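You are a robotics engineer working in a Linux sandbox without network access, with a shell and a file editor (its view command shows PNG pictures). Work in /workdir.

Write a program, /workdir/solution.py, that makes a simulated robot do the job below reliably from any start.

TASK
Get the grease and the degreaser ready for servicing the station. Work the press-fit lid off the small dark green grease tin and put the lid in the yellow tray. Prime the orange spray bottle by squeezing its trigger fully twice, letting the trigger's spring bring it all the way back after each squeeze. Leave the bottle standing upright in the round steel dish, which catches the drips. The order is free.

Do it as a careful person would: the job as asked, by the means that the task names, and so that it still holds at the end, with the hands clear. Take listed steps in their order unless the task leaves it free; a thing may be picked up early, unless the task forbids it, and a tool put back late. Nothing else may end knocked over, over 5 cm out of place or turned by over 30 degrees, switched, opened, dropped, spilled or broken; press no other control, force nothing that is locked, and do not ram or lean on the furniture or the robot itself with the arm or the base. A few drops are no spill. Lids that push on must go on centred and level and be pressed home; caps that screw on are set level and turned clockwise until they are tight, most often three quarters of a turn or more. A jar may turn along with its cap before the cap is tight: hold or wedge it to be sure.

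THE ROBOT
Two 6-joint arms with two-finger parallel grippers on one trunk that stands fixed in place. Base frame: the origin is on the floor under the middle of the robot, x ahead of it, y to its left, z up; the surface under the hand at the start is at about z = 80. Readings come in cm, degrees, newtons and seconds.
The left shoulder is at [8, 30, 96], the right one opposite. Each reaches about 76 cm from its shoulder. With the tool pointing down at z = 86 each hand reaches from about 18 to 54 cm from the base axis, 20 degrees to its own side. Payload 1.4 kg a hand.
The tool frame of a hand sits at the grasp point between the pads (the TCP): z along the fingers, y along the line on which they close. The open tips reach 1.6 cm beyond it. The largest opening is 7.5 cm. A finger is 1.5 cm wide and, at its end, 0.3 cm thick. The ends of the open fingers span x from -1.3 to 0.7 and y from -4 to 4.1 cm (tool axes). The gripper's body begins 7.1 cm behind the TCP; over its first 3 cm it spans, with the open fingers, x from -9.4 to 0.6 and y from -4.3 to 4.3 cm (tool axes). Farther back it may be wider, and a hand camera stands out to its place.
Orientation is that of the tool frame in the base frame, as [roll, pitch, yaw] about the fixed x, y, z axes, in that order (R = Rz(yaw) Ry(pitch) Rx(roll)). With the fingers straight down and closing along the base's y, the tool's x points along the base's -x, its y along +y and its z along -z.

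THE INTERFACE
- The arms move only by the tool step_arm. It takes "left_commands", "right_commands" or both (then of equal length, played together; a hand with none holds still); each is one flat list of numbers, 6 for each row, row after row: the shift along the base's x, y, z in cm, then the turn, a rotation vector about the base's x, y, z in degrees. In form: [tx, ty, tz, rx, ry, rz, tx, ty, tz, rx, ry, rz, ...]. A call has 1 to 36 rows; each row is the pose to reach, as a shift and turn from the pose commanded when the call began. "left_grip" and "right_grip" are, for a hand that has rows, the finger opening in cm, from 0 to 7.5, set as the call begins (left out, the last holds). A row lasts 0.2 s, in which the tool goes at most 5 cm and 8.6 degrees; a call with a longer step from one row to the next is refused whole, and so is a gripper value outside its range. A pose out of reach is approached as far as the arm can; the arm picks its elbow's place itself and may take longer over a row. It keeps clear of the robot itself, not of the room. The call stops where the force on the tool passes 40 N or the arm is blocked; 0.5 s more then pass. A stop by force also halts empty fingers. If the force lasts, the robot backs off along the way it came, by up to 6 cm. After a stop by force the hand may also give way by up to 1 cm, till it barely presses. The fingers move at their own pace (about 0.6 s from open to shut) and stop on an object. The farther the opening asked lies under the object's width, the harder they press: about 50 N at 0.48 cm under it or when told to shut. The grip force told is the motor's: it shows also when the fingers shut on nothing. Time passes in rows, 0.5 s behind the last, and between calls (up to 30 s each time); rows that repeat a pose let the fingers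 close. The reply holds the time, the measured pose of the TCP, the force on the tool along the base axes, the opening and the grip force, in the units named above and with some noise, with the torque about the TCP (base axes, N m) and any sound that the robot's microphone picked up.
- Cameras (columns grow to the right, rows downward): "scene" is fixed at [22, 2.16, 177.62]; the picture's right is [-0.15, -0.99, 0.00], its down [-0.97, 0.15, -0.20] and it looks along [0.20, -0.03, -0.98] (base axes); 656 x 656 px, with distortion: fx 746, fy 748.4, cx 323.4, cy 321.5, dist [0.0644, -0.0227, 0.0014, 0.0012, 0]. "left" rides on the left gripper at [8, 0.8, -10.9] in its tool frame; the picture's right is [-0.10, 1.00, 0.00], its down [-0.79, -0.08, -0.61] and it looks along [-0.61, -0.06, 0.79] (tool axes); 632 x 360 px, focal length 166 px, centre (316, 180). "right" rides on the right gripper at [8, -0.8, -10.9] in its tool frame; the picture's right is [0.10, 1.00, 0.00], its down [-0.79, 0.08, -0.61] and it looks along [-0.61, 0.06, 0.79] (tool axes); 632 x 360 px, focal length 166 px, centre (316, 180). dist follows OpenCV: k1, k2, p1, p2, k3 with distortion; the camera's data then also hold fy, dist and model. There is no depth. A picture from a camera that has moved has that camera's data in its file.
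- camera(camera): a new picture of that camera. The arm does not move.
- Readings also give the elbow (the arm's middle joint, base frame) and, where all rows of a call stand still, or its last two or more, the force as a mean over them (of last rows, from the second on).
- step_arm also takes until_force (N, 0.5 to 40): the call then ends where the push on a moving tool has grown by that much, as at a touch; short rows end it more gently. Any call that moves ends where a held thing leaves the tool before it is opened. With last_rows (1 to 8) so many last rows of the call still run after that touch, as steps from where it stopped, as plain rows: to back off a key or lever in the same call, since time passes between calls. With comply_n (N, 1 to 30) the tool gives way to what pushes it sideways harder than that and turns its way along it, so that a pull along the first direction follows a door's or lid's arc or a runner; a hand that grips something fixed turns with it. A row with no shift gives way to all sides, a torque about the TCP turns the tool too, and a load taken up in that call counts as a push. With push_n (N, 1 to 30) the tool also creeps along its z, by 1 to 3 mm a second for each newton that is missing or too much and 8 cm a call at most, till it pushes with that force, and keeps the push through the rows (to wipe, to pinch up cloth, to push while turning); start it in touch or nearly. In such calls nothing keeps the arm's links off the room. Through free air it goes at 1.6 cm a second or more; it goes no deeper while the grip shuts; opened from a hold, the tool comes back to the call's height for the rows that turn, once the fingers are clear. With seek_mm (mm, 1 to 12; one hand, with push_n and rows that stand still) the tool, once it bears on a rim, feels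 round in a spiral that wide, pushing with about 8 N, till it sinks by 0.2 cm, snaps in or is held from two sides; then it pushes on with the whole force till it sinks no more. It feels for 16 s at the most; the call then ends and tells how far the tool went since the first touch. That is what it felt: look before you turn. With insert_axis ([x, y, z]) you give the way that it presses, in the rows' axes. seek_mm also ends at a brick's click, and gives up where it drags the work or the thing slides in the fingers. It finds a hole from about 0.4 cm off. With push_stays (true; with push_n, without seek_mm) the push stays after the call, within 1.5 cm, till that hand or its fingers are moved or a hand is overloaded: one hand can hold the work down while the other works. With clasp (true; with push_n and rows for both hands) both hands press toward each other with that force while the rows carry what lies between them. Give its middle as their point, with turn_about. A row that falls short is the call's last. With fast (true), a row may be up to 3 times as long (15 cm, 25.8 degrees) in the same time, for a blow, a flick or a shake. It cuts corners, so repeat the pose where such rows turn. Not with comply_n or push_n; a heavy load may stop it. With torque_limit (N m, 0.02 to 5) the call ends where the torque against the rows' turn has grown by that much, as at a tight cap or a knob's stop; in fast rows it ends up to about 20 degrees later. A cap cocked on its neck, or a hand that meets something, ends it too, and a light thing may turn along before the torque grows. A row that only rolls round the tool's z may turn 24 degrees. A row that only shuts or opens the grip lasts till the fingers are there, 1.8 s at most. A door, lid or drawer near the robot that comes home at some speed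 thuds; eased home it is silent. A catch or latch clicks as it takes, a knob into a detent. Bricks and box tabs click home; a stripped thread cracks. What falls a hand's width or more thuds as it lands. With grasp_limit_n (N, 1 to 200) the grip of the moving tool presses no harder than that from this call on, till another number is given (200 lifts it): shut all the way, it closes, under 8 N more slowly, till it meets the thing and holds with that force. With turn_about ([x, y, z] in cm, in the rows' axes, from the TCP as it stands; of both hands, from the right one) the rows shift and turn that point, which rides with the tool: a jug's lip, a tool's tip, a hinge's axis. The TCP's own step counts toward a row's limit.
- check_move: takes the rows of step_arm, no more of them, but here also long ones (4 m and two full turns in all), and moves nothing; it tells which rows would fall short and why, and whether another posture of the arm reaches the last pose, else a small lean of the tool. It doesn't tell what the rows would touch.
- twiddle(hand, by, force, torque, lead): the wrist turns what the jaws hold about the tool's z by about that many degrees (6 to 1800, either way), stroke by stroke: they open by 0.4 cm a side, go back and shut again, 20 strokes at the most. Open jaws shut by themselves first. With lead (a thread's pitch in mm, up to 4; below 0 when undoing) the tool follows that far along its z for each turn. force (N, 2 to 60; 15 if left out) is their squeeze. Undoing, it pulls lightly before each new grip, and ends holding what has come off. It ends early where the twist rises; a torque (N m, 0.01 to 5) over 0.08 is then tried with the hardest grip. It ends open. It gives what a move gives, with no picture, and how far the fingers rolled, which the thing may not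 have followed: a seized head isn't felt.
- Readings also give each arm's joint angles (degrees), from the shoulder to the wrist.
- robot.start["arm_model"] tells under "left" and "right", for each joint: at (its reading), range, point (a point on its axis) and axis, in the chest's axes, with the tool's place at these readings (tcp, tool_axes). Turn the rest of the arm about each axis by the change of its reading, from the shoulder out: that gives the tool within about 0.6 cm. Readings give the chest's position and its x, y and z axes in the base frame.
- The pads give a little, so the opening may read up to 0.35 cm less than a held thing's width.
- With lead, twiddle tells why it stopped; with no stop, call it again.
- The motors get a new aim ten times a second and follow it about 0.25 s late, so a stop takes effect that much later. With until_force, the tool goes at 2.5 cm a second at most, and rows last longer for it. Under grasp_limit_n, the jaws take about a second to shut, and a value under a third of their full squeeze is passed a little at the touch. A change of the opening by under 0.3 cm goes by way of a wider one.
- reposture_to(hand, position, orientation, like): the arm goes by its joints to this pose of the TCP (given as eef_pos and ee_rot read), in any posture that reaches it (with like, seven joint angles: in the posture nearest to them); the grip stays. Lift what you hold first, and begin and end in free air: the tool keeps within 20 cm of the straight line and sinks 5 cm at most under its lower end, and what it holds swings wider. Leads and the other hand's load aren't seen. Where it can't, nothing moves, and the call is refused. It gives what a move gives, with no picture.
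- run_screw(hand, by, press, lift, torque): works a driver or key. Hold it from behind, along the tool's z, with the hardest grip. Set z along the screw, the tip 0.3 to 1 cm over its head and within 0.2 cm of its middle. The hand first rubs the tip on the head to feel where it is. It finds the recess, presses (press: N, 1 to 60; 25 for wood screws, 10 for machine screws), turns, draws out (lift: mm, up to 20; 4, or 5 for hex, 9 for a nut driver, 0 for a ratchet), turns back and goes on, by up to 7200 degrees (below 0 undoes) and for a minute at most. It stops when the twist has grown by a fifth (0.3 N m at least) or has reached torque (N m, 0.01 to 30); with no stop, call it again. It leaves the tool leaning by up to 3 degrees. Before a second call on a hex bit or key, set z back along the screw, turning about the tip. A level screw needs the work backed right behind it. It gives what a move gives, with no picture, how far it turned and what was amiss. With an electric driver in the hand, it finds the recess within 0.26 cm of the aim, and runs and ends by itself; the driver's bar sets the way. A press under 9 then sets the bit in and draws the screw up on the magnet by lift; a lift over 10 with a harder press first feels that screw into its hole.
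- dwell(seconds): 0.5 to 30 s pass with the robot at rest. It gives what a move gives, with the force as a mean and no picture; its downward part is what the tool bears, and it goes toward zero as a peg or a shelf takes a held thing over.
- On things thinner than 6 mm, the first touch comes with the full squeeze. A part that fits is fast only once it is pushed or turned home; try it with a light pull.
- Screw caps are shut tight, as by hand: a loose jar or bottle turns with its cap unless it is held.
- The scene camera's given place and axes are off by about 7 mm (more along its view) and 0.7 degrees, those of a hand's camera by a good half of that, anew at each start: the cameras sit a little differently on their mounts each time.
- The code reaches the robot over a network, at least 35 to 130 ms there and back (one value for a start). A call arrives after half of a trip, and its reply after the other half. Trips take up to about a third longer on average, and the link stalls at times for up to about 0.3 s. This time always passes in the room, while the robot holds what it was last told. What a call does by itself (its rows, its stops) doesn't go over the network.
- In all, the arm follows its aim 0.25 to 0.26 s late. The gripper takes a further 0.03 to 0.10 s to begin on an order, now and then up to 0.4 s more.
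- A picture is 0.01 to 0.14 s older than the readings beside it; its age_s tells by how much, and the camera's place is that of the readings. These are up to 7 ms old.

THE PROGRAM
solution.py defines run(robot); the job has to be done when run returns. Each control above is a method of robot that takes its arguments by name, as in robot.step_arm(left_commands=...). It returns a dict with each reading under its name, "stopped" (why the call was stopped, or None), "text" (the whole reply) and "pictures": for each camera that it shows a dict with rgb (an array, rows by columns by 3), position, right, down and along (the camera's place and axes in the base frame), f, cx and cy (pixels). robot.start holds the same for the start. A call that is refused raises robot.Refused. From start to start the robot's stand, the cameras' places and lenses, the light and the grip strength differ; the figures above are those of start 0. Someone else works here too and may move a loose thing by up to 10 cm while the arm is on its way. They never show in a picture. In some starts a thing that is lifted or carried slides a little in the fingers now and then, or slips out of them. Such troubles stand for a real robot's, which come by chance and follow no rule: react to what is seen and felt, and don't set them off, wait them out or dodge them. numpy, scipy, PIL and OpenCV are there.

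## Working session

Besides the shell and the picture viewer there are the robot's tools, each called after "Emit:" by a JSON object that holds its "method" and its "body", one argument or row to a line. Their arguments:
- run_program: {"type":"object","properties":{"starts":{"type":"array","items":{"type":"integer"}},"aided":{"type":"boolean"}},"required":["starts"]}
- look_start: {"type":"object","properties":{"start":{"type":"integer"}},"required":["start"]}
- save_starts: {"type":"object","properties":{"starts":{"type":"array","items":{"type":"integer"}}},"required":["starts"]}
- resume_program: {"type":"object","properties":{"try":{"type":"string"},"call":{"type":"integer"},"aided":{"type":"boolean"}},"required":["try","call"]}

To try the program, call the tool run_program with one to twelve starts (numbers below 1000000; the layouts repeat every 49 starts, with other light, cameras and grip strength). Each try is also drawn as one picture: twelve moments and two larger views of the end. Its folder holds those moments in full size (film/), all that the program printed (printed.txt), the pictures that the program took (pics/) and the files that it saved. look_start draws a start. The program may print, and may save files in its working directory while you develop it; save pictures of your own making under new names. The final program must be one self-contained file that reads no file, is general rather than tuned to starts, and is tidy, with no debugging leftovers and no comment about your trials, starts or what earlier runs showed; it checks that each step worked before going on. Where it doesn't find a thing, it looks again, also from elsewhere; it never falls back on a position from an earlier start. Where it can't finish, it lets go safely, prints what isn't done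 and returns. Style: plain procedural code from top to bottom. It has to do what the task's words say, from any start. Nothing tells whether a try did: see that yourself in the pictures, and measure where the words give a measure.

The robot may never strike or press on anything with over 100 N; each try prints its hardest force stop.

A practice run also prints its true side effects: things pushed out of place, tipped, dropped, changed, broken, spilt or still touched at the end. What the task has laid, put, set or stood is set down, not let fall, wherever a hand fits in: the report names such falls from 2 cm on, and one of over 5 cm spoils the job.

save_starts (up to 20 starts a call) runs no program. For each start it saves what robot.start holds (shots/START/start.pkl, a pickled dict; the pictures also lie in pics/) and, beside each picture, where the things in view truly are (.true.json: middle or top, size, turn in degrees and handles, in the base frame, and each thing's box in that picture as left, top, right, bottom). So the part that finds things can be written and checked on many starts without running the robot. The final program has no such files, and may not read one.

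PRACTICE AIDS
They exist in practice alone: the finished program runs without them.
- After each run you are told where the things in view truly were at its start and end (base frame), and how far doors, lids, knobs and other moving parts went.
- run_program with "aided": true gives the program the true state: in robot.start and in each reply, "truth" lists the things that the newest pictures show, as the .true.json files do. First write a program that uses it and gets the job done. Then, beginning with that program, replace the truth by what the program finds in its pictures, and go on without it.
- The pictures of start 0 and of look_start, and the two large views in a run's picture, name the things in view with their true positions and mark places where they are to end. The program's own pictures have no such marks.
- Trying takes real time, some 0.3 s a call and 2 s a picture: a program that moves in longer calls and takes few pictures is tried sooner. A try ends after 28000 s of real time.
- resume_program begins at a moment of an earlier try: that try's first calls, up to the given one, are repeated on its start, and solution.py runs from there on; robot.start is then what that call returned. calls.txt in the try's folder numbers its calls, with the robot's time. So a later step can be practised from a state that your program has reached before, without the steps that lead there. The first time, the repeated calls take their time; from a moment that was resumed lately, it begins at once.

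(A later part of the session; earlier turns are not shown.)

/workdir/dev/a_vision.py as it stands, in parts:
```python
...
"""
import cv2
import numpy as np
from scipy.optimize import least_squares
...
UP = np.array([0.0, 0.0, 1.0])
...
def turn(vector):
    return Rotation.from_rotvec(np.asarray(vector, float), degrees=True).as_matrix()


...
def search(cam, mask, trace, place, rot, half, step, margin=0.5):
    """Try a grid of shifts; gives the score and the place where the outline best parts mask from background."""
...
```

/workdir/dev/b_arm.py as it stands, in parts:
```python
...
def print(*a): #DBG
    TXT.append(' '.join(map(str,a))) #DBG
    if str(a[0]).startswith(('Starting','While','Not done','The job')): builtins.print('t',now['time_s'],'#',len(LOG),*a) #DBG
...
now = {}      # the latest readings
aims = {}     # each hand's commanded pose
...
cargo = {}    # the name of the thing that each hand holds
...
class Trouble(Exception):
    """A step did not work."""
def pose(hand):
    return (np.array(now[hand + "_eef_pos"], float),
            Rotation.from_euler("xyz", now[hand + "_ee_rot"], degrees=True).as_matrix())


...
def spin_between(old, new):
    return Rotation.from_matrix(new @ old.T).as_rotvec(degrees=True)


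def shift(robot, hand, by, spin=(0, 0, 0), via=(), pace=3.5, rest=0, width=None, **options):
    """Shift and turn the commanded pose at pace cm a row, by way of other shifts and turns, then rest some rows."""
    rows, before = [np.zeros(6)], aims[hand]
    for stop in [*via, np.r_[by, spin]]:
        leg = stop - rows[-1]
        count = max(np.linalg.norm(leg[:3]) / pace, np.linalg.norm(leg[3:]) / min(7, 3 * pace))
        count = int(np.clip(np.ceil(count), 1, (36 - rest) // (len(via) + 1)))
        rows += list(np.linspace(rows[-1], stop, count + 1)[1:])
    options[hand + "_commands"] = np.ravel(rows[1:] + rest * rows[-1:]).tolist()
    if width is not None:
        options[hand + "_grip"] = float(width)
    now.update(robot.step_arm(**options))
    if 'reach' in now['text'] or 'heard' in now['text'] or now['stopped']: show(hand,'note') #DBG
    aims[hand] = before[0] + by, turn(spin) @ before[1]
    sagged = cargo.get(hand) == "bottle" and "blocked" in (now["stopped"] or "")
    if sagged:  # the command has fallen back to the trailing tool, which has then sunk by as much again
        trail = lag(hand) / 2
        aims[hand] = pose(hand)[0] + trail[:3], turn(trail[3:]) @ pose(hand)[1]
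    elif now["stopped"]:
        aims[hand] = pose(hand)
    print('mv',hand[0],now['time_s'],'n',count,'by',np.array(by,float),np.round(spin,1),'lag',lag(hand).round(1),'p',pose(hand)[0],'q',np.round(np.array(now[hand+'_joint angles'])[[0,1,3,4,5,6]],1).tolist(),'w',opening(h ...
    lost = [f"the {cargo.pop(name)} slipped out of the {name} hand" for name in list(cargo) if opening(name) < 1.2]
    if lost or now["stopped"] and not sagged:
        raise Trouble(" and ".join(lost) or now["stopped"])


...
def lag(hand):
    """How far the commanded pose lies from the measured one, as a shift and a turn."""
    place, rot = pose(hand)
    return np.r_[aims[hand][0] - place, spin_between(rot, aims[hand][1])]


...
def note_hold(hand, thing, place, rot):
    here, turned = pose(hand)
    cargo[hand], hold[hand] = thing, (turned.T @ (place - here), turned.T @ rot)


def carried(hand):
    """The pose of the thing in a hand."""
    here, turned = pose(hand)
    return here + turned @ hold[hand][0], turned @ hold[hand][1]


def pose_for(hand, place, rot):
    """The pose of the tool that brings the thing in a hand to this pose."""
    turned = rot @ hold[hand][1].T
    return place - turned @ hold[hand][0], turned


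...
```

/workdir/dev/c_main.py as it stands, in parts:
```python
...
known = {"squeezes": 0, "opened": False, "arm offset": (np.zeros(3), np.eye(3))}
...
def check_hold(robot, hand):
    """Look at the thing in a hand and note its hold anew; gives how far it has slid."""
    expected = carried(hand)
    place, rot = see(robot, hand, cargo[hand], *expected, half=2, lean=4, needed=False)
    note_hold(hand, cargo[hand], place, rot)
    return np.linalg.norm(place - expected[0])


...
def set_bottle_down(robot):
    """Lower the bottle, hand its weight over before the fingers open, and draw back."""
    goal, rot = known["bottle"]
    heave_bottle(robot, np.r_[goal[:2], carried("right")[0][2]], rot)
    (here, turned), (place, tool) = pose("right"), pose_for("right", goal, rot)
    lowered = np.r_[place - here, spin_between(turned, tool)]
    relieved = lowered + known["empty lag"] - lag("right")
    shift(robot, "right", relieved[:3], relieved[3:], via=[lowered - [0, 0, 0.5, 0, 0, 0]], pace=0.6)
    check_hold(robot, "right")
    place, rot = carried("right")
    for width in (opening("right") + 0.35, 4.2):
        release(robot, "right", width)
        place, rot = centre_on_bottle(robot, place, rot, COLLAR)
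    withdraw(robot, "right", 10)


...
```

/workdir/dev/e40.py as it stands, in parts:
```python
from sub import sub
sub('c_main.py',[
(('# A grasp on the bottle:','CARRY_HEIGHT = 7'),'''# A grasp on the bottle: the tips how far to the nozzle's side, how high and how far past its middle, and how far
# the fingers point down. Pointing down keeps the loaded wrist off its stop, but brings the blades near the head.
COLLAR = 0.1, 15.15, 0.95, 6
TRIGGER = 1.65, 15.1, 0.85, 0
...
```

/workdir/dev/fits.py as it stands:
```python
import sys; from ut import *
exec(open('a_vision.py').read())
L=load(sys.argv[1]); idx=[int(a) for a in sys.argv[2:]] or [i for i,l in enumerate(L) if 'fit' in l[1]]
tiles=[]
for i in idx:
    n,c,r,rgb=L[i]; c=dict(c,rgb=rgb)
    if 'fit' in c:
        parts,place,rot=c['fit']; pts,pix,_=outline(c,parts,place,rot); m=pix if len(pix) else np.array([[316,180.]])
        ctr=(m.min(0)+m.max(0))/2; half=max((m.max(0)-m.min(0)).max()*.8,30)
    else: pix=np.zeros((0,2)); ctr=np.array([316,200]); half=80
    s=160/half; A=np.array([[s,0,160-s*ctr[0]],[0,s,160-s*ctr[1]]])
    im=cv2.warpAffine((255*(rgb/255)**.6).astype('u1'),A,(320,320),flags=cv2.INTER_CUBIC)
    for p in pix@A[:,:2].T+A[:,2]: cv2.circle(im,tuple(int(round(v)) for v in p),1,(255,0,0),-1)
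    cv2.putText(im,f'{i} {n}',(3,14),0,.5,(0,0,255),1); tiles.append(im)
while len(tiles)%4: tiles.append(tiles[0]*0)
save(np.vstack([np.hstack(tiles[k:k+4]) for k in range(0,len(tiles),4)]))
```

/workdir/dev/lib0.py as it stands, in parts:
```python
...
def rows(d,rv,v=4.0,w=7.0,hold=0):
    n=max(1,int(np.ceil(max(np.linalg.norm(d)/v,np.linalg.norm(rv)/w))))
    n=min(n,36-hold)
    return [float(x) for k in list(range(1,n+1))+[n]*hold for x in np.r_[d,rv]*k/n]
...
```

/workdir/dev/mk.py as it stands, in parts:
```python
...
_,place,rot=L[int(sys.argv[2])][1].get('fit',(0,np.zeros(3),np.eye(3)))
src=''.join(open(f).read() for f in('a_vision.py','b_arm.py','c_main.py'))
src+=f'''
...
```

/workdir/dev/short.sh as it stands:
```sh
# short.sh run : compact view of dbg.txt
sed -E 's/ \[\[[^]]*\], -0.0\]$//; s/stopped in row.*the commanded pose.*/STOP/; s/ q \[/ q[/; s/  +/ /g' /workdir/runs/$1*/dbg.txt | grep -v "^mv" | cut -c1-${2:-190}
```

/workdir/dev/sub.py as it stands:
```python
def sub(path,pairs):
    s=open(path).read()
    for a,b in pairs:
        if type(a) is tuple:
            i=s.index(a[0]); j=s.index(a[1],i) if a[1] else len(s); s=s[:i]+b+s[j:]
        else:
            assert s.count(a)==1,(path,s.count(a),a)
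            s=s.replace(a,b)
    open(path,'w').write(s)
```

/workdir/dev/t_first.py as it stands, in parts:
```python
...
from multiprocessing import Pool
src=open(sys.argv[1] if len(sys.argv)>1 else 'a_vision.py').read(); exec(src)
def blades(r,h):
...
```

```bash
cd /workdir/dev; cp c_main.py c_main_040.py; cp b_arm.py b_arm_040.py; cp a_vision.py a_vision_040.py; python3 - <<'E'
from sub import sub
sub('a_vision.py',[('import cv2\n','import re\n\nimport cv2\n')])
sub('b_arm.py',[
('''    """Shift and turn the commanded pose at pace cm a row, by way of other shifts and turns, then rest some rows."""
''','''    """Shift and turn the commanded pose at pace cm a row, by way of other shifts and turns, then rest some rows.

    Tells whether the arm could reach every row.
    """
'''),
(('''    aims[hand] = before[0] + by, turn(spin) @ before[1]
''','''    print('mv\''''),'''    short, loaded = re.search(r"out of reach.*?row (\\d+)", now["text"]), cargo.get(hand) == "bottle"
    reached = rows[min(int(short[1]), len(rows)) - 1 if short else -1]
    aims[hand] = before[0] + reached[:3], turn(reached[3:]) @ before[1]
    sagged = loaded and "blocked" in (now["stopped"] or "")
    if sagged:  # the command has fallen back to the trailing tool, which has then sunk by as much again
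        trail = lag(hand) / 2
        aims[hand] = pose(hand)[0] + trail[:3], turn(trail[3:]) @ pose(hand)[1]
    elif now["stopped"] or short and not loaded:
        aims[hand] = pose(hand)
'''),
('''        raise Trouble(" and ".join(lost) or now["stopped"])
''','''        raise Trouble(" and ".join(lost) or now["stopped"])
    return not short
'''),
])
sub('c_main.py',[
('''    """Look at the thing in a hand and note its hold anew; gives how far it has slid."""
''','''    """Look at the thing in a hand and note its hold anew, but for a twist, which hardly shows; gives its slide."""
'''),
('''    note_hold(hand, cargo[hand], place, rot)
    return np.linalg''','''    note_hold(hand, cargo[hand], place, rot @ turn(spin_between(rot, expected[1]) @ rot[:, 2] * UP))
    return np.linalg'''),
('''        shift(robot, "right", tool @ [max(down, 0), aside, 0], pace=0.4)
''','''        shift(robot, "right", tool @ [max(down, 0), aside, 0], 3 * max(down, 0) * tool[:, 1], pace=0.4)
'''),
(('''    (here, turned), (place, tool) = pose("right"), pose_for("right", goal, rot)
''','''    check_hold(robot, "right")
    place, rot = carried("right")'''),'''    for lean in (0, 3, 6, 9, 12):  # where the wrist meets its stop, the bottle has to come down leaning away
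        here, turned = pose("right")
        place, tool = pose_for("right", goal, turn(lean * turned[:, 1]) @ rot)
        lowered = np.r_[place - here, spin_between(turned, tool)]
        relieved = lowered + known["empty lag"] - lag("right")
        if shift(robot, "right", relieved[:3], relieved[3:], via=[lowered - [0, 0, 0.5, 0, 0, 0]], pace=0.6):
            break
    borne = lag("right") - known["empty lag"]
    if borne[2] > 1.2:
        shift(robot, "right", -borne[:3], -borne[3:], pace=0.4)
'''),
])
E
cat a_vision.py b_arm.py c_main.py > ../solution.py; python3 -c "import ast;ast.parse(open('../solution.py').read())"
```

```text
(no output)
```

Emit:
{"method": "run_program", "body": {
  "starts": [106,23],
  "aided": true
}}

```text
start 106: the program ran to its end; ended at 329 s after 264 calls; force stops 0; side effects: none; picture: runs/041_start106/film.png
truly, at the start (base frame, cm): grease tin middle [48.2, 4.0, 82.5], turned -90.0 degrees; degreaser bottle trigger middle [45.2, -6.1, 98.0], turned to -0.0 degrees (shut 0.0, open 20.0); degreaser bottle middle [45.2, -9.2, 91.2], turned -90.0 degrees; parts dish top [48.0, -26.0, 81.4], turned -90.0 degrees; steel parts dish middle [48.0, -26.0, 82.1], turned -90.0 degrees; reject tray middle [46.0, 18.0, 80.6], turned -90.0 degrees; wide-bore cylinder body middle [66.6, 30.5, 81.5], turned 82.0 degrees; grease tin lid middle [48.2, 4.0, 84.8], turned -90.0 degrees; wide-bore cylinder body middle [66.4, 35.4, 81.5], turned -136.0 degrees; spare end cap middle [66.5, 23.7, 80.7], turned -90.0 degrees; wide-bore cylinder body middle [66.5, 40.7, 81.5], turned 46.0 degrees; spare end cap middle [66.5, 18.7, 80.7], turned -90.0 degrees; wide-bore cylinder body middle [66.5, 45.3, 81.5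], turned -99.0 degrees; upper coils middle [71.5, 24.9, 81.7], slid to 0.0 (shut 0.0, open 0.8); coil spring middle [71.5, 24.9, 80.9], turned 153.0 degrees; upper coils middle [71.5, 22.5, 81.7], slid to 0.0 (shut 0.0, open 0.8)
truly, at the end (base frame, cm): grease tin middle [48.4, 4.2, 82.5], turned -93.0 degrees; degreaser bottle trigger middle [46.0, -22.1, 99.4], turned to -0.0 degrees (shut 0.0, open 20.0); degreaser bottle middle [47.3, -24.9, 92.6], turned -65.0 degrees; steel parts dish middle [48.0, -26.0, 82.1], turned -90.0 degrees; grease tin lid middle [46.2, 17.5, 80.8], turned -68.0 degrees; reject tray middle [46.0, 17.8, 80.6], turned -90.0 degrees; wide-bore cylinder body middle [66.4, 35.4, 81.5], turned -136.0 degrees; wide-bore cylinder body middle [66.6, 30.5, 81.5], turned 82.0 degrees; spare end cap middle [66.5, 23.7, 80.7], turned -90.0 degrees; spare end cap middle [66.5, 18.7, 80.7], turned -90.0 degrees; narrow-bore cylinder body middle [71.5, 35.6, 81.5], turned 164.0 degrees; narrow-bore cylinder body middle [71.6, 30.3, 81.5], turned -42.0 degrees; narrow-bore cylinder body middle [71.7, 40.5, 81.5], turned -116.0 degrees; tray of empty bodies middle [71.5, 38.0, 80.6], turned -90.0 degrees
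truly, parts that move: degreaser bottle trigger turns from 0 (shut) to 20 (open) degrees: -0 at the start, -0 to 20 on the way, -0 at the end; upper coils slides from 0 (shut) to 8 (open) mm: 0 at the start, 0 to 0 on the way, 0 at the end; spring feeder slide slides from 0 (shut) to 66 (open) mm: 0 at the start, 0 to 0 on the way, 0 at the end
t 322.3 # 85 The job is done.

start 23: the program ran to its end; ended at 262 s after 205 calls; force stops 0; side effects: none; picture: runs/041_start23/film.png
truly, at the start (base frame, cm): grease tin middle [53.2, 9.0, 82.5], turned -90.0 degrees; degreaser bottle trigger middle [50.2, -1.1, 98.0], turned to -0.0 degrees (shut 0.0, open 20.0); degreaser bottle middle [50.2, -4.2, 91.2], turned -90.0 degrees; parts dish top [53.0, -21.0, 81.4], turned -90.0 degrees; reject tray middle [51.0, 23.0, 80.6], turned -90.0 degrees; steel parts dish middle [53.0, -21.0, 82.1], turned -90.0 degrees; grease tin lid middle [53.2, 9.0, 84.8], turned -90.0 degrees; spare end cap middle [71.5, 28.7, 80.7], turned -90.0 degrees; wide-bore cylinder body middle [71.6, 35.5, 81.5], turned 82.0 degrees; spare end cap middle [71.5, 23.7, 80.7], turned -90.0 degrees; wide-bore cylinder body middle [71.4, 40.4, 81.5], turned -136.0 degrees; wide-bore cylinder body middle [71.5, 45.7, 81.5], turned 46.0 degrees; upper coils middle [76.5, 29.9, 81.7], slid to 0.0 (shut 0.0, open 0.8); upper coils middle [76.5, 27.5, 81.7], slid to 0.0 (shut 0.0, open 0.8); coil spring middle [76.5, 29.9, 80.9], turned 153.0 degrees; coil spring middle [76.5, 27.5, 80.9], turned -12.0 degrees
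truly, at the end (base frame, cm): grease tin middle [53.4, 9.0, 82.5], turned -94.0 degrees; degreaser bottle trigger middle [53.7, -17.9, 99.4], turned to -0.0 degrees (shut 0.0, open 20.0); degreaser bottle middle [53.8, -21.0, 92.6], turned -88.0 degrees; grease tin lid middle [51.1, 23.0, 80.8], turned -62.0 degrees; reject tray middle [51.0, 23.0, 80.6], turned -90.0 degrees; steel parts dish middle [53.0, -21.0, 82.1], turned -90.0 degrees; wide-bore cylinder body middle [71.6, 35.5, 81.5], turned 82.0 degrees; wide-bore cylinder body middle [71.4, 40.4, 81.5], turned -136.0 degrees; spare end cap middle [71.5, 28.7, 80.7], turned -90.0 degrees
truly, parts that move: degreaser bottle trigger turns from 0 (shut) to 20 (open) degrees: -0 at the start, -0 to 20 on the way, -0 at the end; upper coils slides from 0 (shut) to 8 (open) mm: 0 at the start, 0 to 0 on the way, 0 at the end; spring feeder slide slides from 0 (shut) to 66 (open) mm: 0 at the start, 0 to 0 on the way, 0 at the end
t 256.2 # 71 The job is done.
```

```bash
cd /workdir/dev; for r in 041_start106 041_start23; do echo == $r; grep -A48 "^grip       r" ../runs/$r/dbg.txt | head -50 | sed -E 's/ +/ /g; s/out of reach, approached as far as the arm can//' | cut -c1-230; done
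```

```text
== 041_start106
grip r t 67.9 p [46.49, -10.24, 94.77] F [-0.3, -0.9, -0.5] w 3.27 37.2 q [37, 10, 141, -51, 121, 5] 
see#15 t 67.9 r bottle [ 45.4 -10.78 79.46] [7.16 2.28] 108 | 0.73 d 0.6 tip [-0.17 -0.73 15.29] w 3.27 [[45.7, -9.2, 91.3], -82.0, 3] [[45.6, -6.0, 98.1], -0.0]
mv r 70.8 n 2 by [-0.74 0.07 1.25] [ 1.7 -3.7 -0.1] lag [ 0.3 0.2 2.3 2.1 -4.1 -0.7] p [ 45.81 -10.3 94.77] q [37.2, 10.4, 143.8, -55.2, 121.7, 4.9] w 3.27
mv r 72.0 n 3 by [-0.06 0.13 2.75] [ 1.2 -2.3 -0.2] lag [ 0.7 0.6 3.8 4.4 -6.1 -0.4] p [ 45.38 -10.63 95.97] q [37.7, 7.2, 143.9, -52.1, 122.7, 3.8] w 3.35
mv r 73.5 n 4 by [0.37 0.46 5.55] [ 2.4 -2. 0.2] lag [ 0.7 0.5 5.1 5.9 -7.6 -0.3] p [ 45.75 -9.99 100.29] q [38.1, 0.9, 138.3, -40.8, 123.1, 4.4] w 3.34
see#16 t 73.5 r bottle [ 44.13 -11.66 83.6 ] [9.63 6.03] 114 | 0.72 d 2.1 tip [-0.13 -0.33 16.9 ] w 3.34 [[44.9, -9.5, 95.2], -71.0, 8] [[44.7, -6.0, 101.7], -0.0]
mv r 76.5 n 2 by [-0.31 -0.21 2.72] [ 5.5 -6.3 -0. ] lag [ 0.1 0.1 5. 6.3 -7.9 -0.4] p [ 46.04 -9.81 103.07] q [38.0, -0.1, 139.3, -48.4, 123.0, 4.9] w 3.34
see#17 t 76.5 r bottle [46.41 -9.87 86.28] [2.95 0.6 ] 111 | 0.74 d 0.3 tip [-0.11 -0.33 16.81] w 3.34 [[45.7, -8.8, 98.1], -71.0, 1] [[44.8, -5.9, 104.9], -0.0]
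watch 0.26 0.21 [ 50.5 -28. 80. ] [[48.0, -26.0, 82.1], -90.0, 0]
mv r 82.3 n 13 by [ 2.89 -18.07 -0.12] [-0. 0.5 0. ] lag [ 0.5 0.1 5.5 0.9 -10.2 0.4] p [ 48.49 -27.92 102.46] q [0.4, -9.1, 146.6, -44.6, 86.5, 9.6] w 3.34
see#19 t 82.3 r bottle [ 47.85 -26.54 85.73] [ 6.71 -4.24] 111 | 0.72 d 0.2 tip [-0.11 -0.23 16.84] w 3.34 [[48.0, -26.4, 97.6], -72.0, 6] [[47.5, -24.1, 104.6], -0.0]
mv r 85.5 n 2 by [0.35 0.01 0.5 ] [-4.8 -3.3 1.2] lag [ 0.5 -0. 5.2 -0.1 -10.7 0.3] p [ 48.84 -27.78 103.2 ] q [0.2, -8.2, 146.6, -47.9, 84.3, 6.1] w 3.34
see#20 t 85.5 r bottle [ 49.02 -27.38 86.4 ] [ 3.87 -0.82] 113 | 0.73 d 0.1 tip [-0.1 -0.25 16.85] w 3.34 [[48.6, -26.6, 98.3], -70.0, 2] [[47.6, -23.9, 105.2], -0.0]
watch 0.62 0.57 [ 50.75 -28. 80. ] [[48.0, -26.0, 82.1], -90.0, 0]
mv r 92.4 n 7 by [ -0.13 -0.03 -10.07] [-0.5 8.5 -1.6] lag [ 0.3 0. 0.9 0.6 -1.3 -0.3] p [ 48.98 -27.88 97.48] q [0.7, 5.1, 153.1, -68.6, 85.7, 4.7] w 3.29
see#22 t 92.4 r bottle [ 48.27 -27.24 80.76] [ 7.06 -1.56] 114 | 0.73 d 1.3 tip [-0.12 -0.18 16.89] w 3.29 [[48.6, -26.7, 92.8], -74.0, 4] [[48.1, -24.1, 99.8], -0.0]
mv r 95.8 n 1 by [0. 0. 0.] [0 0 0] lag [ 0.3 -0.1 0.9 0.2 -1.5 -0.6] p [ 48.94 -27.73 97.44] q [0.7, 5.1, 153.1, -68.3, 85.4, 5.1] w 3.67
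see#23 t 95.8 r bottle [ 48.3 -27.56 80.73] [6.27 0.44] 116 | 0.71 d 0.3 tip [-0.31 -0.27 16.85] w 3.67 [[48.5, -26.5, 92.8], -71.0, 3] [[47.8, -23.7, 99.6], -0.0]
mv r 99.4 n 4 by [-0. 0.05 -1.41] [-0.4 4.2 0.4] lag [-0. -0.2 -0.1 -0.1 0.4 -0.5] p [ 49.28 -27.59 97.06] q [0.9, 4.6, 151.4, -63.8, 85.4, 5.1] w 3.67
see#24 t 99.4 r bottle [ 47.9 -27.69 80.71] [8.07 1.25] 120 | 0.70 d 0.4 tip [-0.41 -0.49 16.54] w 3.67 [[48.5, -26.5, 92.8], -71.0, 3] [[47.8, -23.6, 99.6], -0.0]
mv r 102.4 n 3 by [-0.04 -0.02 -1.09] [-0.3 3.2 0.3] lag [-0. -0.4 -0.3 -0.4 0.7 -0.9] p [ 49.22 -27.41 96.16] q [0.8, 4.4, 150.6, -59.8, 84.5, 5.0] w 3.66
see#25 t 102.4 r bottle [ 48.02 -27.66 80.63] [5.89 1.33] 119 | 0.69 d 0.1 tip [-0.51 -1.06 15.6 ] w 3.66 [[48.2, -26.3, 92.7], -73.0, 0] [[47.3, -23.4, 99.5], -0.0]
mv r 105.4 n 1 by [0. 0. 0.] [0 0 0] lag [ 0. -0.3 -0.2 -0.3 0.4 -0.7] p [ 49.2 -27.51 96.04] q [0.8, 4.4, 150.6, -59.6, 84.7, 4.9] w 4.18
see#26 t 105.4 r bottle [ 47.87 -27.7 80.64] [6.57 1.8 ] 121 | 0.70 d 0.2 tip [-0.69 -0.91 15.49] w 4.18 [[48.1, -26.3, 92.6], -73.0, 0] [[47.2, -23.4, 99.4], -0.0]
mv r 108.1 n 1 by [-0.59 -0.06 0.06] [0. 0. 0.] lag [-0.3 -0.3 0. -0.3 0.3 -0.5] p [ 48.89 -27.62 95.92] q [0.6, 3.9, 151.3, -59.6, 84.7, 4.9] w 4.18
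mv r 108.9 n 1 by [-0.98 -0.03 0.24] [ 0. -0.1 0.2] lag [-0.3 -0.2 -0.1 -0.2 0.4 -0.3] p [ 47.94 -27.66 96.3 ] q [0.6, 1.2, 153.2, -59.2, 84.7, 4.9] w 4.18
mv r 109.7 n 1 by [-0.82 -0.07 -0.06] [0. 0.1 0.2] lag [-0.3 -0.1 -0.1 -0.1 0.2 -0.1] p [ 47.07 -27.86 96.16] q [0.2, -0.7, 155.1, -58.8, 84.3, 4.7] w 4.18
mv r 110.5 n 1 by [-0.84 0.03 0.16] [ 0.2 -0.3 0.3] lag [-0.3 -0. -0.1 0.1 0.3 0.2] p [ 46.3 -27.92 96.4 ] q [0.1, -2.7, 156.8, -58.8, 84.4, 4.7] w 4.18
mv r 111.3 n 1 by [-1.06 -0.02 0.01] [0.1 0.1 0.3] lag [-0.3 -0. -0.1 0.1 0.4 0.2] p [ 45.18 -27.96 96.4 ] q [-0.2, -5.3, 159.1, -58.5, 83.6, 4.7] w 4.18
mv r 112.6 n 3 by [-5.88 -0.62 0.58] [0. 0.1 0. ] lag [-0.3 0. -0.5 -0. 0.9 0.3] p [ 39.32 -28.6 97.34] q [-2.4, -26.1, 169.1, -48.1, 81.5, 4.7] w 4.18
mv r 113.8 n 3 by [-6.32 -5.4 2.66] [-5.7 4.8 -5.4] lag [-0. -0. 0.3 -0.3 0. 0.1] p [ 32.75 -33.96 99.25] q [-19.7, -58.3, 165.9, -6.0, 70.5, -3.5] w 4.18
find#27 dish 0.59 [ 50.5 -27.75 80. ] 0.0 [[48.0, -26.0, 82.1], -90.0, 0]
find#28 bottle 0.30 [47.08 19.41 80. ] 225 0.89 [ 50.34 -28.46 81.4 ] 105 [[48.1, -26.3, 92.6], -73.0, 0]
find#29 dish 0.59 [ 50.5 -27.75 80. ] 0.0 [[48.0, -26.0, 82.1], -90.0, 0]
find#30 bottle 0.31 [47.08 19.41 80. ] 225 0.89 [ 50.34 -28.45 81.4 ] 105 [[48.1, -26.3, 92.6], -73.0, 0]
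mv r 123.8 n 3 by [ 5.81 4.06 -2.75] [ 1. -10.9 14.9] lag [-0.2 0.2 -0.2 0.2 -0.1 0.5] p [ 38.71 -30.08 96.95] q [-14.3, -17.4, 172.9, -65.3, 61.1, -0.6] w 7.48
find#31 bottle 0.29 [47.08 19.42 80. ] 225 0.89 [ 50.35 -28.46 81.4 ] 105 [[48.1, -26.3, 92.6], -73.0, 0]
see#32 t 123.8 r bottle [ 48.51 -26.81 80.29] [3.34 0.2 ] 117 | 0.81 d 2.7 tip [ 1.64 9.52 16.13] w 7.48 [[48.1, -26.3, 92.6], -73.0, 0] [[47.2, -23.4, 99.4], -0.0]
mv r 130.5 n 3 by [ 5.71 2.61 -1.29] [ 0.7 3.4 12.8] lag [ 0.2 0.1 0.1 -0.2 -0.4 0.5] p [ 44.08 -27.44 95.36] q [-12.1, 2.3, 158.6, -66.8, 50.7, -0.7] w 7.48
mv r 131.3 n 1 by [ 0.34 -0.03 0.3 ] [-0.4 -0.3 0.1] lag [ 0.1 0.1 0.1 -0.1 -0.2 0.5] p [ 44.51 -27.41 95.67] q [-11.8, 2.3, 157.5, -66.0, 50.8, -1.3] w 7.48
see#33 t 131.3 r bottle [ 48.54 -26.85 80.54] [3.23 0.45] 114 | 0.77 d 0.3 tip [ 1.49 3.12 14.87] w 7.48 [[48.1, -26.3, 92.6], -73.0, 0] [[47.2, -23.4, 99.4], -0.0]
mv r 134.0 n 1 by [1.34 0.87 0.15] [-0.3 0. -2.9] lag [ 0.1 -0. -0.2 0.1 0.2 -0.1] p [ 45.78 -26.47 96.1 ] q [-7.8, 2.7, 155.8, -65.0, 57.1, -1.3] w 7.48
mv r 134.8 n 1 by [ 0.07 -0.07 -0.28] [ 0.2 0.3 -0.6] lag [ 0.1 -0. 0. 0.2 -0.1 -0.1] p [ 45.93 -26.53 95.64] q [-7.7, 3.6, 155.7, -65.5, 57.9, -1.1] w 7.48
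mv r 135.6 n 1 by [-0.08 -0.01 0.18] [ 0.1 -0.2 -0. ] lag [-0. -0. 0.2 0.2 -0.3 -0.2] p [ 45.91 -26.54 95.62] q [-7.7, 3.6, 155.8, -65.4, 57.9, -1.1] w 7.48
mv r 136.4 n 1 by [-0.06 0. 0.2 ] [ 0. -0.2 -0. ] lag [-0. 0. 0.3 0.2 -0.5 -0.1] p [ 45.88 -26.55 95.76] q [-7.7, 3.1, 155.8, -64.9, 57.9, -1.1] w 7.48
see#34 t 136.4 r bottle [ 48.3 -27.13 80.6 ] [4.84 1.43] 119 | 0.74 d 0.4 tip [ 1.84 1.55 14.95] w 7.48 [[48.1, -26.3, 92.6], -73.0, 0] [[47.2, -23.4, 99.4], -0.0]
mv r 138.8 n 1 by [ 0.16 -0.28 0.19] [ 0. -0.2 0.1] lag [ 0.1 -0.1 0.2 0.3 -0.2 -0.1] p [ 45.92 -26.7 95.98] q [-8.0, 3.2, 155.7, -65.4, 57.6, -1.1] w 7.48
mv r 139.9 n 1 by [ 0.12 -0.13 -0.03] [ 0. 0.3 -0. ] lag [ 0.1 -0.1 0.2 0.2 -0.3 0.1] p [ 46.06 -26.86 95.99] q [-8.3, 3.1, 155.2, -64.4, 57.4, -1.0] w 7.48
see#35 t 139.9 r bottle [ 48.37 -27.2 80.69] [4.56 1.3 ] 119 | 0.73 d 0.1 tip [ 1.56 1.51 15.11] w 7.48 [[48.1, -26.3, 92.6], -73.0, 0] [[47.2, -23.4, 99.4], -0.0]
--
== 041_start23
grip r t 34.4 p [50.49, -5.07, 94.09] F [-1.2, -0.8, 2.1] w 3.27 34.5 q [40, 23, 126, -49, 125, 5] 
see#8 t 34.4 r bottle [50.5 -5.29 79.09] [3.26 1.09] 95 | 0.71 d 0.2 tip [-0.02 -0.72 14.84] w 3.27 [[50.2, -4.1, 91.3], -90.0, 0] [[50.3, -1.0, 98.0], -0.0]
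mv r 37.1 n 2 by [-0.33 -0.18 1.32] [ 0.7 -2. -0. ] lag [ 0.1 -0.1 1.2 0.3 -1.4 0.1] p [50.22 -5.1 94.14] q [39.9, 23.0, 127.1, -50.5, 125.3, 5.1] w 3.27
mv r 38.3 n 3 by [-0.06 -0.15 2.77] [ 0.4 -1.5 -0.1] lag [ 0.5 0.3 3.7 3.2 -5.1 -0.3] p [49.67 -5.63 94.37] q [39.8, 20.3, 127.2, -45.0, 124.9, 4.4] w 3.27
mv r 39.9 n 5 by [0.49 0.38 6.54] [ 2.9 -3.8 -0.4] lag [ 0.8 0.6 5.6 6.1 -7.7 -0.8] p [49.94 -5.47 99.02] q [39.8, 14.5, 123.2, -36.6, 125.0, 3.6] w 3.27
see#9 t 39.9 r bottle [49.95 -6.21 84.03] [3.33 3.08] 96 | 0.71 d 0.2 tip [-0.02 -0.71 14.83] w 3.27 [[49.7, -4.6, 95.9], -90.0, 3] [[49.8, -1.3, 102.6], -0.0]
mv r 42.6 n 2 by [0.2 0.23 1.9 ] [ 2.7 -2. -0.5] lag [ 0.7 0.6 6.1 7.3 -8.4 -0.5] p [ 50.24 -5.29 100.45] q [40.0, 14.0, 121.9, -36.4, 126.0, 4.0] w 3.27
see#10 t 42.6 r bottle [50.78 -5.56 85.36] [-0.03 1.02] 90 | 0.72 d 0.2 tip [ 0.11 -1.05 14.88] w 3.27 [[50.1, -4.4, 97.4], -90.0, 2] [[50.0, -1.1, 104.1], -0.0]
watch 0.81 0.76 [ 54.25 -22. 80. ] [[53.0, -21.0, 82.1], -90.0, 0]
mv r 47.9 n 12 by [ 3.61 -17.05 0.57] [0.7 1.4 0.3] lag [ 0.8 0.2 5.7 2.8 -9.8 0.2] p [ 53.75 -21.96 101.44] q [11.9, 3.5, 129.7, -33.1, 98.3, 5.2] w 3.27
see#12 t 47.9 r bottle [ 53.39 -21.02 86.47] [ 4.8 -3.38] 94 | 0.72 d 0.3 tip [-0.02 -0.69 14.83] w 3.27 [[53.4, -20.8, 98.6], -91.0, 4] [[53.7, -18.2, 105.6], -0.0]
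mv r 50.4 n 2 by [-0.27 -0.45 -0.52] [-3.7 -3.5 1.4] lag [ 0.9 0.1 5.8 2.1 -11.2 0.2] p [ 53.29 -22.33 100.82] q [11.1, 3.6, 133.2, -38.6, 95.9, 1.8] w 3.27
see#13 t 50.4 r bottle [ 53.45 -22.08 85.83] [ 2.94 -0.6 ] 97 | 0.73 d 0.0 tip [-0.03 -0.65 14.81] w 3.27 [[53.0, -21.3, 98.0], -89.0, 1] [[52.9, -18.3, 104.8], -0.0]
watch 0.41 0.31 [ 53.75 -22.25 80. ] [[53.0, -21.0, 82.1], -90.0, 0]
mv r 57.7 n 10 by [ -0.68 -0.13 -11.38] [-3.1 9.7 -0.7] lag [ 0.1 0.1 -0.1 -0.1 0.2 -0.1] p [ 53.45 -22.39 95.28] q [11.4, 14.1, 139.4, -57.0, 96.6, 0.6] w 3.27
see#15 t 57.7 r bottle [ 53.97 -22.4 80.31] [1.56 0.38] 97 | 0.71 d 0.1 tip [-0.03 -0.66 14.81] w 3.27 [[53.3, -21.5, 92.7], -90.0, 2] [[53.0, -18.4, 99.5], -0.0]
mv r 60.8 n 1 by [0. 0. 0.] [0 0 0] lag [ 0.1 0. 0.1 -0. -0.2 -0.1] p [ 53.41 -22.34 95.12] q [11.5, 14.1, 139.3, -56.6, 96.8, 0.6] w 3.58
see#16 t 60.8 r bottle [ 54.06 -22.26 80.18] [2.69 0.02] 96 | 0.66 d 0.2 tip [ 0.02 -0.24 14.78] w 3.58 [[53.7, -21.5, 92.6], -90.0, 0] [[53.7, -18.4, 99.4], -0.0]
mv r 63.3 n 1 by [0. 0. 0.] [0 0 0] lag [ 0.1 0.1 0.1 -0. -0.1 -0. ] p [ 53.44 -22.41 95.12] q [11.4, 14.1, 139.3, -56.6, 96.7, 0.6] w 4.19
see#17 t 63.3 r bottle [ 54.14 -22.31 80.12] [ 1.94 -0.12] 92 | 0.72 d 0.1 tip [ 0.04 -0.38 14.83] w 4.19 [[53.7, -21.5, 92.6], -90.0, 0] [[53.7, -18.4, 99.4], -0.0]
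mv r 66.0 n 1 by [-0.59 -0.05 0.07] [0. 0. 0.] lag [-0.2 0. 0.3 -0. -0.3 -0.1] p [ 53.18 -22.4 95.04] q [11.4, 13.8, 139.8, -56.6, 96.8, 0.6] w 4.19
mv r 66.9 n 1 by [-1.03 -0.11 0.23] [ 0. -0.2 -0.1] lag [-0.2 -0. 0. -0. -0.1 0.1] p [ 52.16 -22.45 95.48] q [11.9, 11.3, 142.1, -56.7, 97.4, 0.6] w 4.19
mv r 67.7 n 1 by [-0.8 -0.13 -0.11] [0. 0.1 0.2] lag [-0.1 0. 0.4 0.2 -0.7 0.3] p [ 51.24 -22.64 95.03] q [11.8, 10.2, 144.2, -57.0, 97.4, 0.6] w 4.19
mv r 68.5 n 1 by [-0.77 -0.01 0.45] [ 0.2 -0.6 0.2] lag [-0.2 0.1 0.2 0.1 -0.3 0.2] p [ 50.52 -22.75 95.7 ] q [11.8, 7.9, 146.0, -57.5, 97.1, 0.6] w 4.19
mv r 69.3 n 1 by [-1.04 0.02 -0.11] [-0.1 0.4 -0.1] lag [-0.2 0.1 0.2 0.1 -0.2 -0.1] p [ 49.54 -22.71 95.58] q [12.2, 6.2, 148.1, -57.6, 97.3, 0.6] w 4.19
mv r 70.7 n 4 by [-6. -0.49 0.72] [ 0. 0.1 -0.3] lag [-0.3 0. -0.4 0.1 0.9 -0.5] p [ 43.66 -23.1 96.83] q [14.4, -9.3, 160.1, -55.0, 99.4, 0.7] w 4.19
mv r 72.1 n 4 by [-10.66 -3. 2.17] [0. 0. 0.] lag [-0.1 -0. -0.4 -0.1 0.8 -0.1] p [ 32.8 -26.05 99.01] q [13.9, -62.4, 171.7, -13.5, 99.3, 0.9] w 4.19
mv r 73.3 n 3 by [ 0.2 -7.95 0.99] [-0.1 4.3 -4.6] lag [ 0.1 0.1 0.5 -0.1 -0.4 0.4] p [ 32.8 -34.12 99.16] q [-19.4, -58.0, 165.7, -5.8, 71.4, -3.8] w 4.19
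find#18 dish 0.67 [ 54. -22. 80.] 0.0 [[53.0, -21.0, 82.1], -90.0, 0]
find#19 bottle 0.44 [51.01 23.58 80. ] -4 0.87 [ 54.32 -23.23 81.4 ] 90 [[53.7, -21.5, 92.6], -90.0, 0]
find#20 dish 0.67 [ 54. -22. 80.] 0.0 [[53.0, -21.0, 82.1], -90.0, 0]
find#21 bottle 0.44 [51.01 23.58 80. ] -4 0.87 [ 54.31 -23.23 81.4 ] 90 [[53.7, -21.5, 92.6], -90.0, 0]
mv r 82.7 n 5 by [ 9.76 12.54 -2.66] [ -0.1 -11.3 0.5] lag [ 0.3 0.1 0.3 0.2 -0.8 -0.3] p [ 42.35 -21.58 96.65] q [22.7, -3.9, 164.5, -70.3, 112.1, -0.3] w 7.49
find#22 bottle 0.44 [51.01 23.58 80. ] -4 0.87 [ 54.15 -23.23 81.4 ] 90 [[53.7, -21.5, 92.6], -90.0, 0]
see#23 t 82.7 r bottle [ 54.32 -22.59 79.79] [0.85 0.14] 89 | 0.86 d 1.7 tip [ 0.79 10.64 16.69] w 7.49 [[53.7, -21.5, 92.6], -90.0, 0] [[53.7, -18.4, 99.4], -0.0]
mv r 89.5 n 3 by [ 7.48 0.76 -1.69] [ 0.2 0.5 -1.7] lag [ 0.3 0.1 -0. 0.1 -0.2 0.1] p [ 49.84 -20.86 95.3 ] q [19.4, 14.6, 148.6, -72.9, 110.8, 0.0] w 7.49
mv r 90.3 n 1 by [-0.01 0.04 -0.34] [-0.1 0.6 0.4] lag [ 0.2 0.1 0.1 0.3 -0.1 0.3] p [ 49.9 -20.8 94.87] q [19.3, 15.4, 148.5, -73.2, 110.5, 0.0] w 7.49
see#24 t 90.3 r bottle [ 54.14 -22.52 80.03] [2.14 0.19] 91 | 0.80 d 0.3 tip [ 1.68 3.17 14.71] w 7.49 [[53.7, -21.5, 92.6], -90.0, 0] [[53.7, -18.4, 99.4], -0.0]
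mv r 92.8 n 1 by [ 1.63 -0.07 0.36] [0.1 1.4 2.1] lag [0.2 0.1 0.1 0.3 0.1 0.2] p [ 51.51 -20.85 95.19] q [17.0, 15.4, 144.7, -68.1, 106.1, 0.4] w 7.49
see#25 t 92.8 r bottle [ 54.02 -22.47 80.1 ] [2.66 0.17] 93 | 0.74 d 0.1 tip [ 1.69 1.52 14.98] w 7.49 [[53.7, -21.5, 92.6], -90.0, 0] [[53.7, -18.4, 99.4], -0.0]
mv r 95.8 n 2 by [ 1.28 -0.03 0.08] [ 0. 0.2 -0.1] lag [ 0.2 0. -0.3 0.2 0.7 0.1] p [ 52.83 -20.82 95.64] q [16.4, 16.9, 141.6, -67.0, 105.4, 0.3] w 7.49
mv r 96.7 n 1 by [-0.04 -0.06 -0.37] [-0.1 0.7 -0.1] lag [ 0.2 -0.1 -0.2 0.2 0.5 -0. ] p [ 52.77 -20.81 95.21] q [16.4, 17.0, 141.6, -66.1, 105.4, 0.5] w 7.49
see#26 t 96.7 r bottle [ 53.9 -22.47 80.1 ] [3.1 0.22] 93 | 0.68 d 0.1 tip [ 1.65 0.25 15.06] w 7.49 [[53.7, -21.5, 92.6], -90.0, 0] [[53.7, -18.4, 99.4], -0.0]
mv r 99.5 n 2 by [ 1.1 -0. 0. ] [-0. -0.2 -0.1] lag [ 0.2 0. -0.2 0.1 0.2 -0. ] p [ 53.91 -20.89 95.23] q [15.8, 18.6, 139.0, -65.2, 105.0, 0.5] w 7.49
see#27 t 99.5 r bottle [ 53.75 -22.55 80.15] [3.61 0.51] 99 | 0.63 d 0.2 tip [ 1.4 -1.04 15.11] w 7.49 [[53.7, -21.5, 92.6], -90.0, 0] [[53.7, -18.4, 99.4], -0.0]
mv r 102.3 n 1 by [0. 0. 0.] [0 0 0] lag [ 0.2 -0. -0.1 0.2 0.1 -0. ] p [ 53.89 -20.83 95.1 ] q [15.9, 18.9, 139.0, -65.3, 105.1, 0.5] w 6.88
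note r t 105.9 p [53.97, -21.26, 94.96] F [-1.6, 0.3, 0.4] w 4.6 28.8 q [15, 19, 139, -65, 104, 0] ['heard: click']
mv r 105.9 n 6 by [ 0.03 -0.5 0. ] [0 0 0] lag [ 0.1 -0.1 0.1 0.4 -0.1 0.1] p [ 53.97 -21.26 94.96] q [15.2, 18.9, 139.0, -65.1, 104.5, 0.3] w 4.6
squeeze r t 105.9 p [53.97, -21.26, 94.96] F [-1.6, 0.3, 0.4] w 4.6 28.8 q [15, 19, 139, -65, 104, 0] ['heard: click']
--
```

```bash
cd /workdir/dev; sh short.sh 041_start106 230 | sed -n 1,22p; sh short.sh 041_start106 230 | grep -n "squeeze\|see#3[5-9]\|see#4[0-9]"; python3 fits.py 041_start106 3 4 5 6 7 8 9 10 13 14 15 16
```

```text
calib left [-0.05 0.16 -0.38] 1.00
calib right [ 0.08 0.53 -0.62] 0.98
find#0 dish 0.80 [ 50.5 -27.75 80. ] 0.0 [[48.0, -26.0, 82.1], -90.0, 0]
find#1 bottle 0.85 [ 47.04 -10.88 80. ] 88 0.31 [47.08 19.41 80. ] 225 [[45.2, -9.2, 91.2], -90.0, 0]
find#2 bottle 0.85 [ 47.06 -10.87 80. ] 88 0.31 [47.08 19.41 80. ] 225 [[45.2, -9.2, 91.2], -90.0, 0]
see#3 t 13.3 r bottle [ 45.98 -10.14 78.99] [1.83 0.58] 97 | 0.83 d 1.7 tip [ 0.48 9.68 16.63] w 4.17 [[45.2, -9.2, 91.2], -90.0, 0]
see#4 t 20.4 r bottle [ 45.68 -10.33 79.18] [3.66 0.97] 106 | 0.79 d 0.4 tip [ 0.79 3.2 15.29] w 4.17 [[45.2, -9.2, 91.2], -90.0, 0]
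see#5 t 24.1 r bottle [ 45.62 -10.27 79.11] [2.96 0.68] 93 | 0.76 d 0.1 tip [-0.73 2.68 15.74] w 4.17 [[45.2, -9.2, 91.2], -90.0, 0]
see#6 t 29.3 r bottle [ 45.64 -10.22 79.18] [3.71 0.9 ] 104 | 0.77 d 0.1 tip [ 0.84 3.04 15.55] w 4.17 [[45.2, -9.2, 91.2], -90.0, 0]
see#7 t 32.1 r bottle [ 45.68 -10.28 79.14] [3.39 0.79] 95 | 0.77 d 0.1 tip [-0.37 2.91 15.65] w 4.17 [[45.2, -9.2, 91.2], -90.0, 0]
see#8 t 37.4 r bottle [ 45.66 -10.27 79.16] [3.45 0.63] 94 | 0.74 d 0.0 tip [ 0.08 1.39 15.2 ] w 4.17 [[45.2, -9.2, 91.2], -90.0, 0]
see#9 t 41.1 r bottle [ 45.56 -10.5 79.25] [4.35 1.27] 105 | 0.68 d 0.3 tip [ 0.19 0.23 15.12] w 4.17 [[45.2, -9.2, 91.2], -90.0, 0]
see#10 t 45.3 r bottle [ 45.41 -10.71 79.27] [4.61 1.65] 111 | 0.67 d 0.3 tip [-0.05 -0. 15.21] w 4.17 [[45.2, -9.2, 91.2], -88.0, 0]
see#11 t 48.2 r bottle [ 45.47 -10.45 79.31] [4.47 1.17] 100 | 0.70 d 0.3 tip [-0.52 0.24 15.2 ] w 4.17 [[45.1, -9.2, 91.2], -88.0, 0]
see#12 t 53.5 r bottle [ 45.25 -10.38 79.32] [5.48 1.71] 109 | 0.71 d 0.2 tip [-0.23 0.36 15.3 ] w 4.17 [[45.2, -9.2, 91.2], -88.0, 0]
see#13 t 58.8 r bottle [ 45.54 -10.49 79.35] [5.62 0.75] 96 | 0.75 d 0.3 tip [ 0.36 -0.65 14.92] w 4.17 [[45.5, -9.2, 91.3], -87.0, 2]
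see#14 t 63.9 r bottle [ 45.46 -10.74 79.43] [7.07 1.54] 105 | 0.66 d 0.3 tip [ 0.06 -0.74 15.21] w 4.17 [[45.7, -9.3, 91.3], -83.0, 3]
grip r t 67.9 p [46.49, -10.24, 94.77] F [-0.3, -0.9, -0.5] w 3.27 37.2 q[37, 10, 141, -51, 121, 5] 
see#15 t 67.9 r bottle [ 45.4 -10.78 79.46] [7.16 2.28] 108 | 0.73 d 0.6 tip [-0.17 -0.73 15.29] w 3.27 [[45.7, -9.2, 91.3], -82.0, 3]
see#16 t 73.5 r bottle [ 44.13 -11.66 83.6 ] [9.63 6.03] 114 | 0.72 d 2.1 tip [-0.13 -0.33 16.9 ] w 3.34 [[44.9, -9.5, 95.2], -71.0, 8]
see#17 t 76.5 r bottle [46.41 -9.87 86.28] [2.95 0.6 ] 111 | 0.74 d 0.3 tip [-0.11 -0.33 16.81] w 3.34 [[45.7, -8.8, 98.1], -71.0, 1]
watch 0.26 0.21 [ 50.5 -28. 80. ] [[48.0, -26.0, 82.1], -90.0, 0]
39:see#35 t 139.9 r bottle [ 48.37 -27.2 80.69] [4.56 1.3 ] 119 | 0.73 d 0.1 tip [ 1.56 1.51 15.11] w 7.48 [[48.1, -26.3, 92.6], -73.0, 0]
40:see#36 t 143.3 r bottle [ 48.38 -27.07 80.65] [4.28 1.15] 117 | 0.66 d 0.1 tip [ 1.39 0.29 15.06] w 7.48 [[48.1, -26.3, 92.6], -73.0, 0]
41:see#37 t 146.1 r bottle [ 48.4 -27.11 80.67] [4.57 1.18] 115 | 0.69 d 0.0 tip [ 1.68 -0.61 15.08] w 7.48 [[48.2, -26.2, 92.7], -73.0, 1]
43:squeeze r t 151.0 p [48.45, -26.17, 95.73] F [-2.8, 0.5, -0.3] w 4.95 27.4 q[-6, 8, 150, -64, 60, -2] ['heard: click']
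44:see#38 t 151.0 r bottle [ 47.78 -26.33 80.77] [ 6.59 -0.66] 100 | 0.73 d 1.0 tip [ 0.91 -0.56 15. ] w 4.95 [[48.2, -25.7, 92.8], -75.0, 2] [[47.8, -23.7, 99.6], 20.0]
45:see#39 t 158.2 r bottle [ 48.05 -26.82 80.7 ] [4.96 2.18] 124 | 0.68 d 0.5 tip [ 1.11 -1.05 14.84] w 7.51 [[47.9, -25.8, 92.6], -67.0, 0]
47:squeeze r t 164.2 p [48.25, -25.81, 95.57] F [-1.6, 0.9, -0.1] w 5.13 26.3 q[-5, 8, 151, -65, 61, -2] ['heard: click']
48:see#40 t 164.2 r bottle [ 47.96 -26.08 80.73] [ 4.35 -1.01] 117 | 0.71 d 0.7 tip [ 0.79 -1.09 14.81] w 5.13 [[47.7, -25.5, 92.8], -68.0, 2] [[47.0, -23.6, 99.6], 20.0]
49:see#41 t 171.0 r bottle [ 47.53 -25.97 80.69] [4.99 2.1 ] 124 | 0.62 d 1.0 tip [ 0.68 -1.14 14.88] w 7.48 [[47.4, -24.9, 92.7], -66.0, 1]
50:see#42 t 174.1 r bottle [ 47.47 -25.94 80.7 ] [4.76 2.26] 125 | 0.63 d 0.1 tip [ 0.76 -1.23 14.86] w 7.48 [[47.3, -24.9, 92.6], -65.0, 0]
51:see#43 t 176.7 r bottle [ 47.5 -25.84 80.62] [4.32 1.68] 123 | 0.66 d 0.1 tip [ 1.43 -1.42 14.94] w 7.48 [[47.3, -24.9, 92.6], -65.0, 0]
56:see#48 t 191.2 l tin [48.5 2.78 79.82] [0.47 1.64] -43 | 0.91 d 1.8 tip [-1.82 1.14 11.53] w 7.5 [[48.2, 4.0, 82.5], -90.0, 0]
57:see#49 t 194.4 l tin [48.4 2.93 79.84] [0.64 1.52] -42 | 0.91 d 0.2 tip [-1.43 -0.26 8. ] w 7.5 [[48.2, 4.0, 82.5], -90.0, 0]
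```

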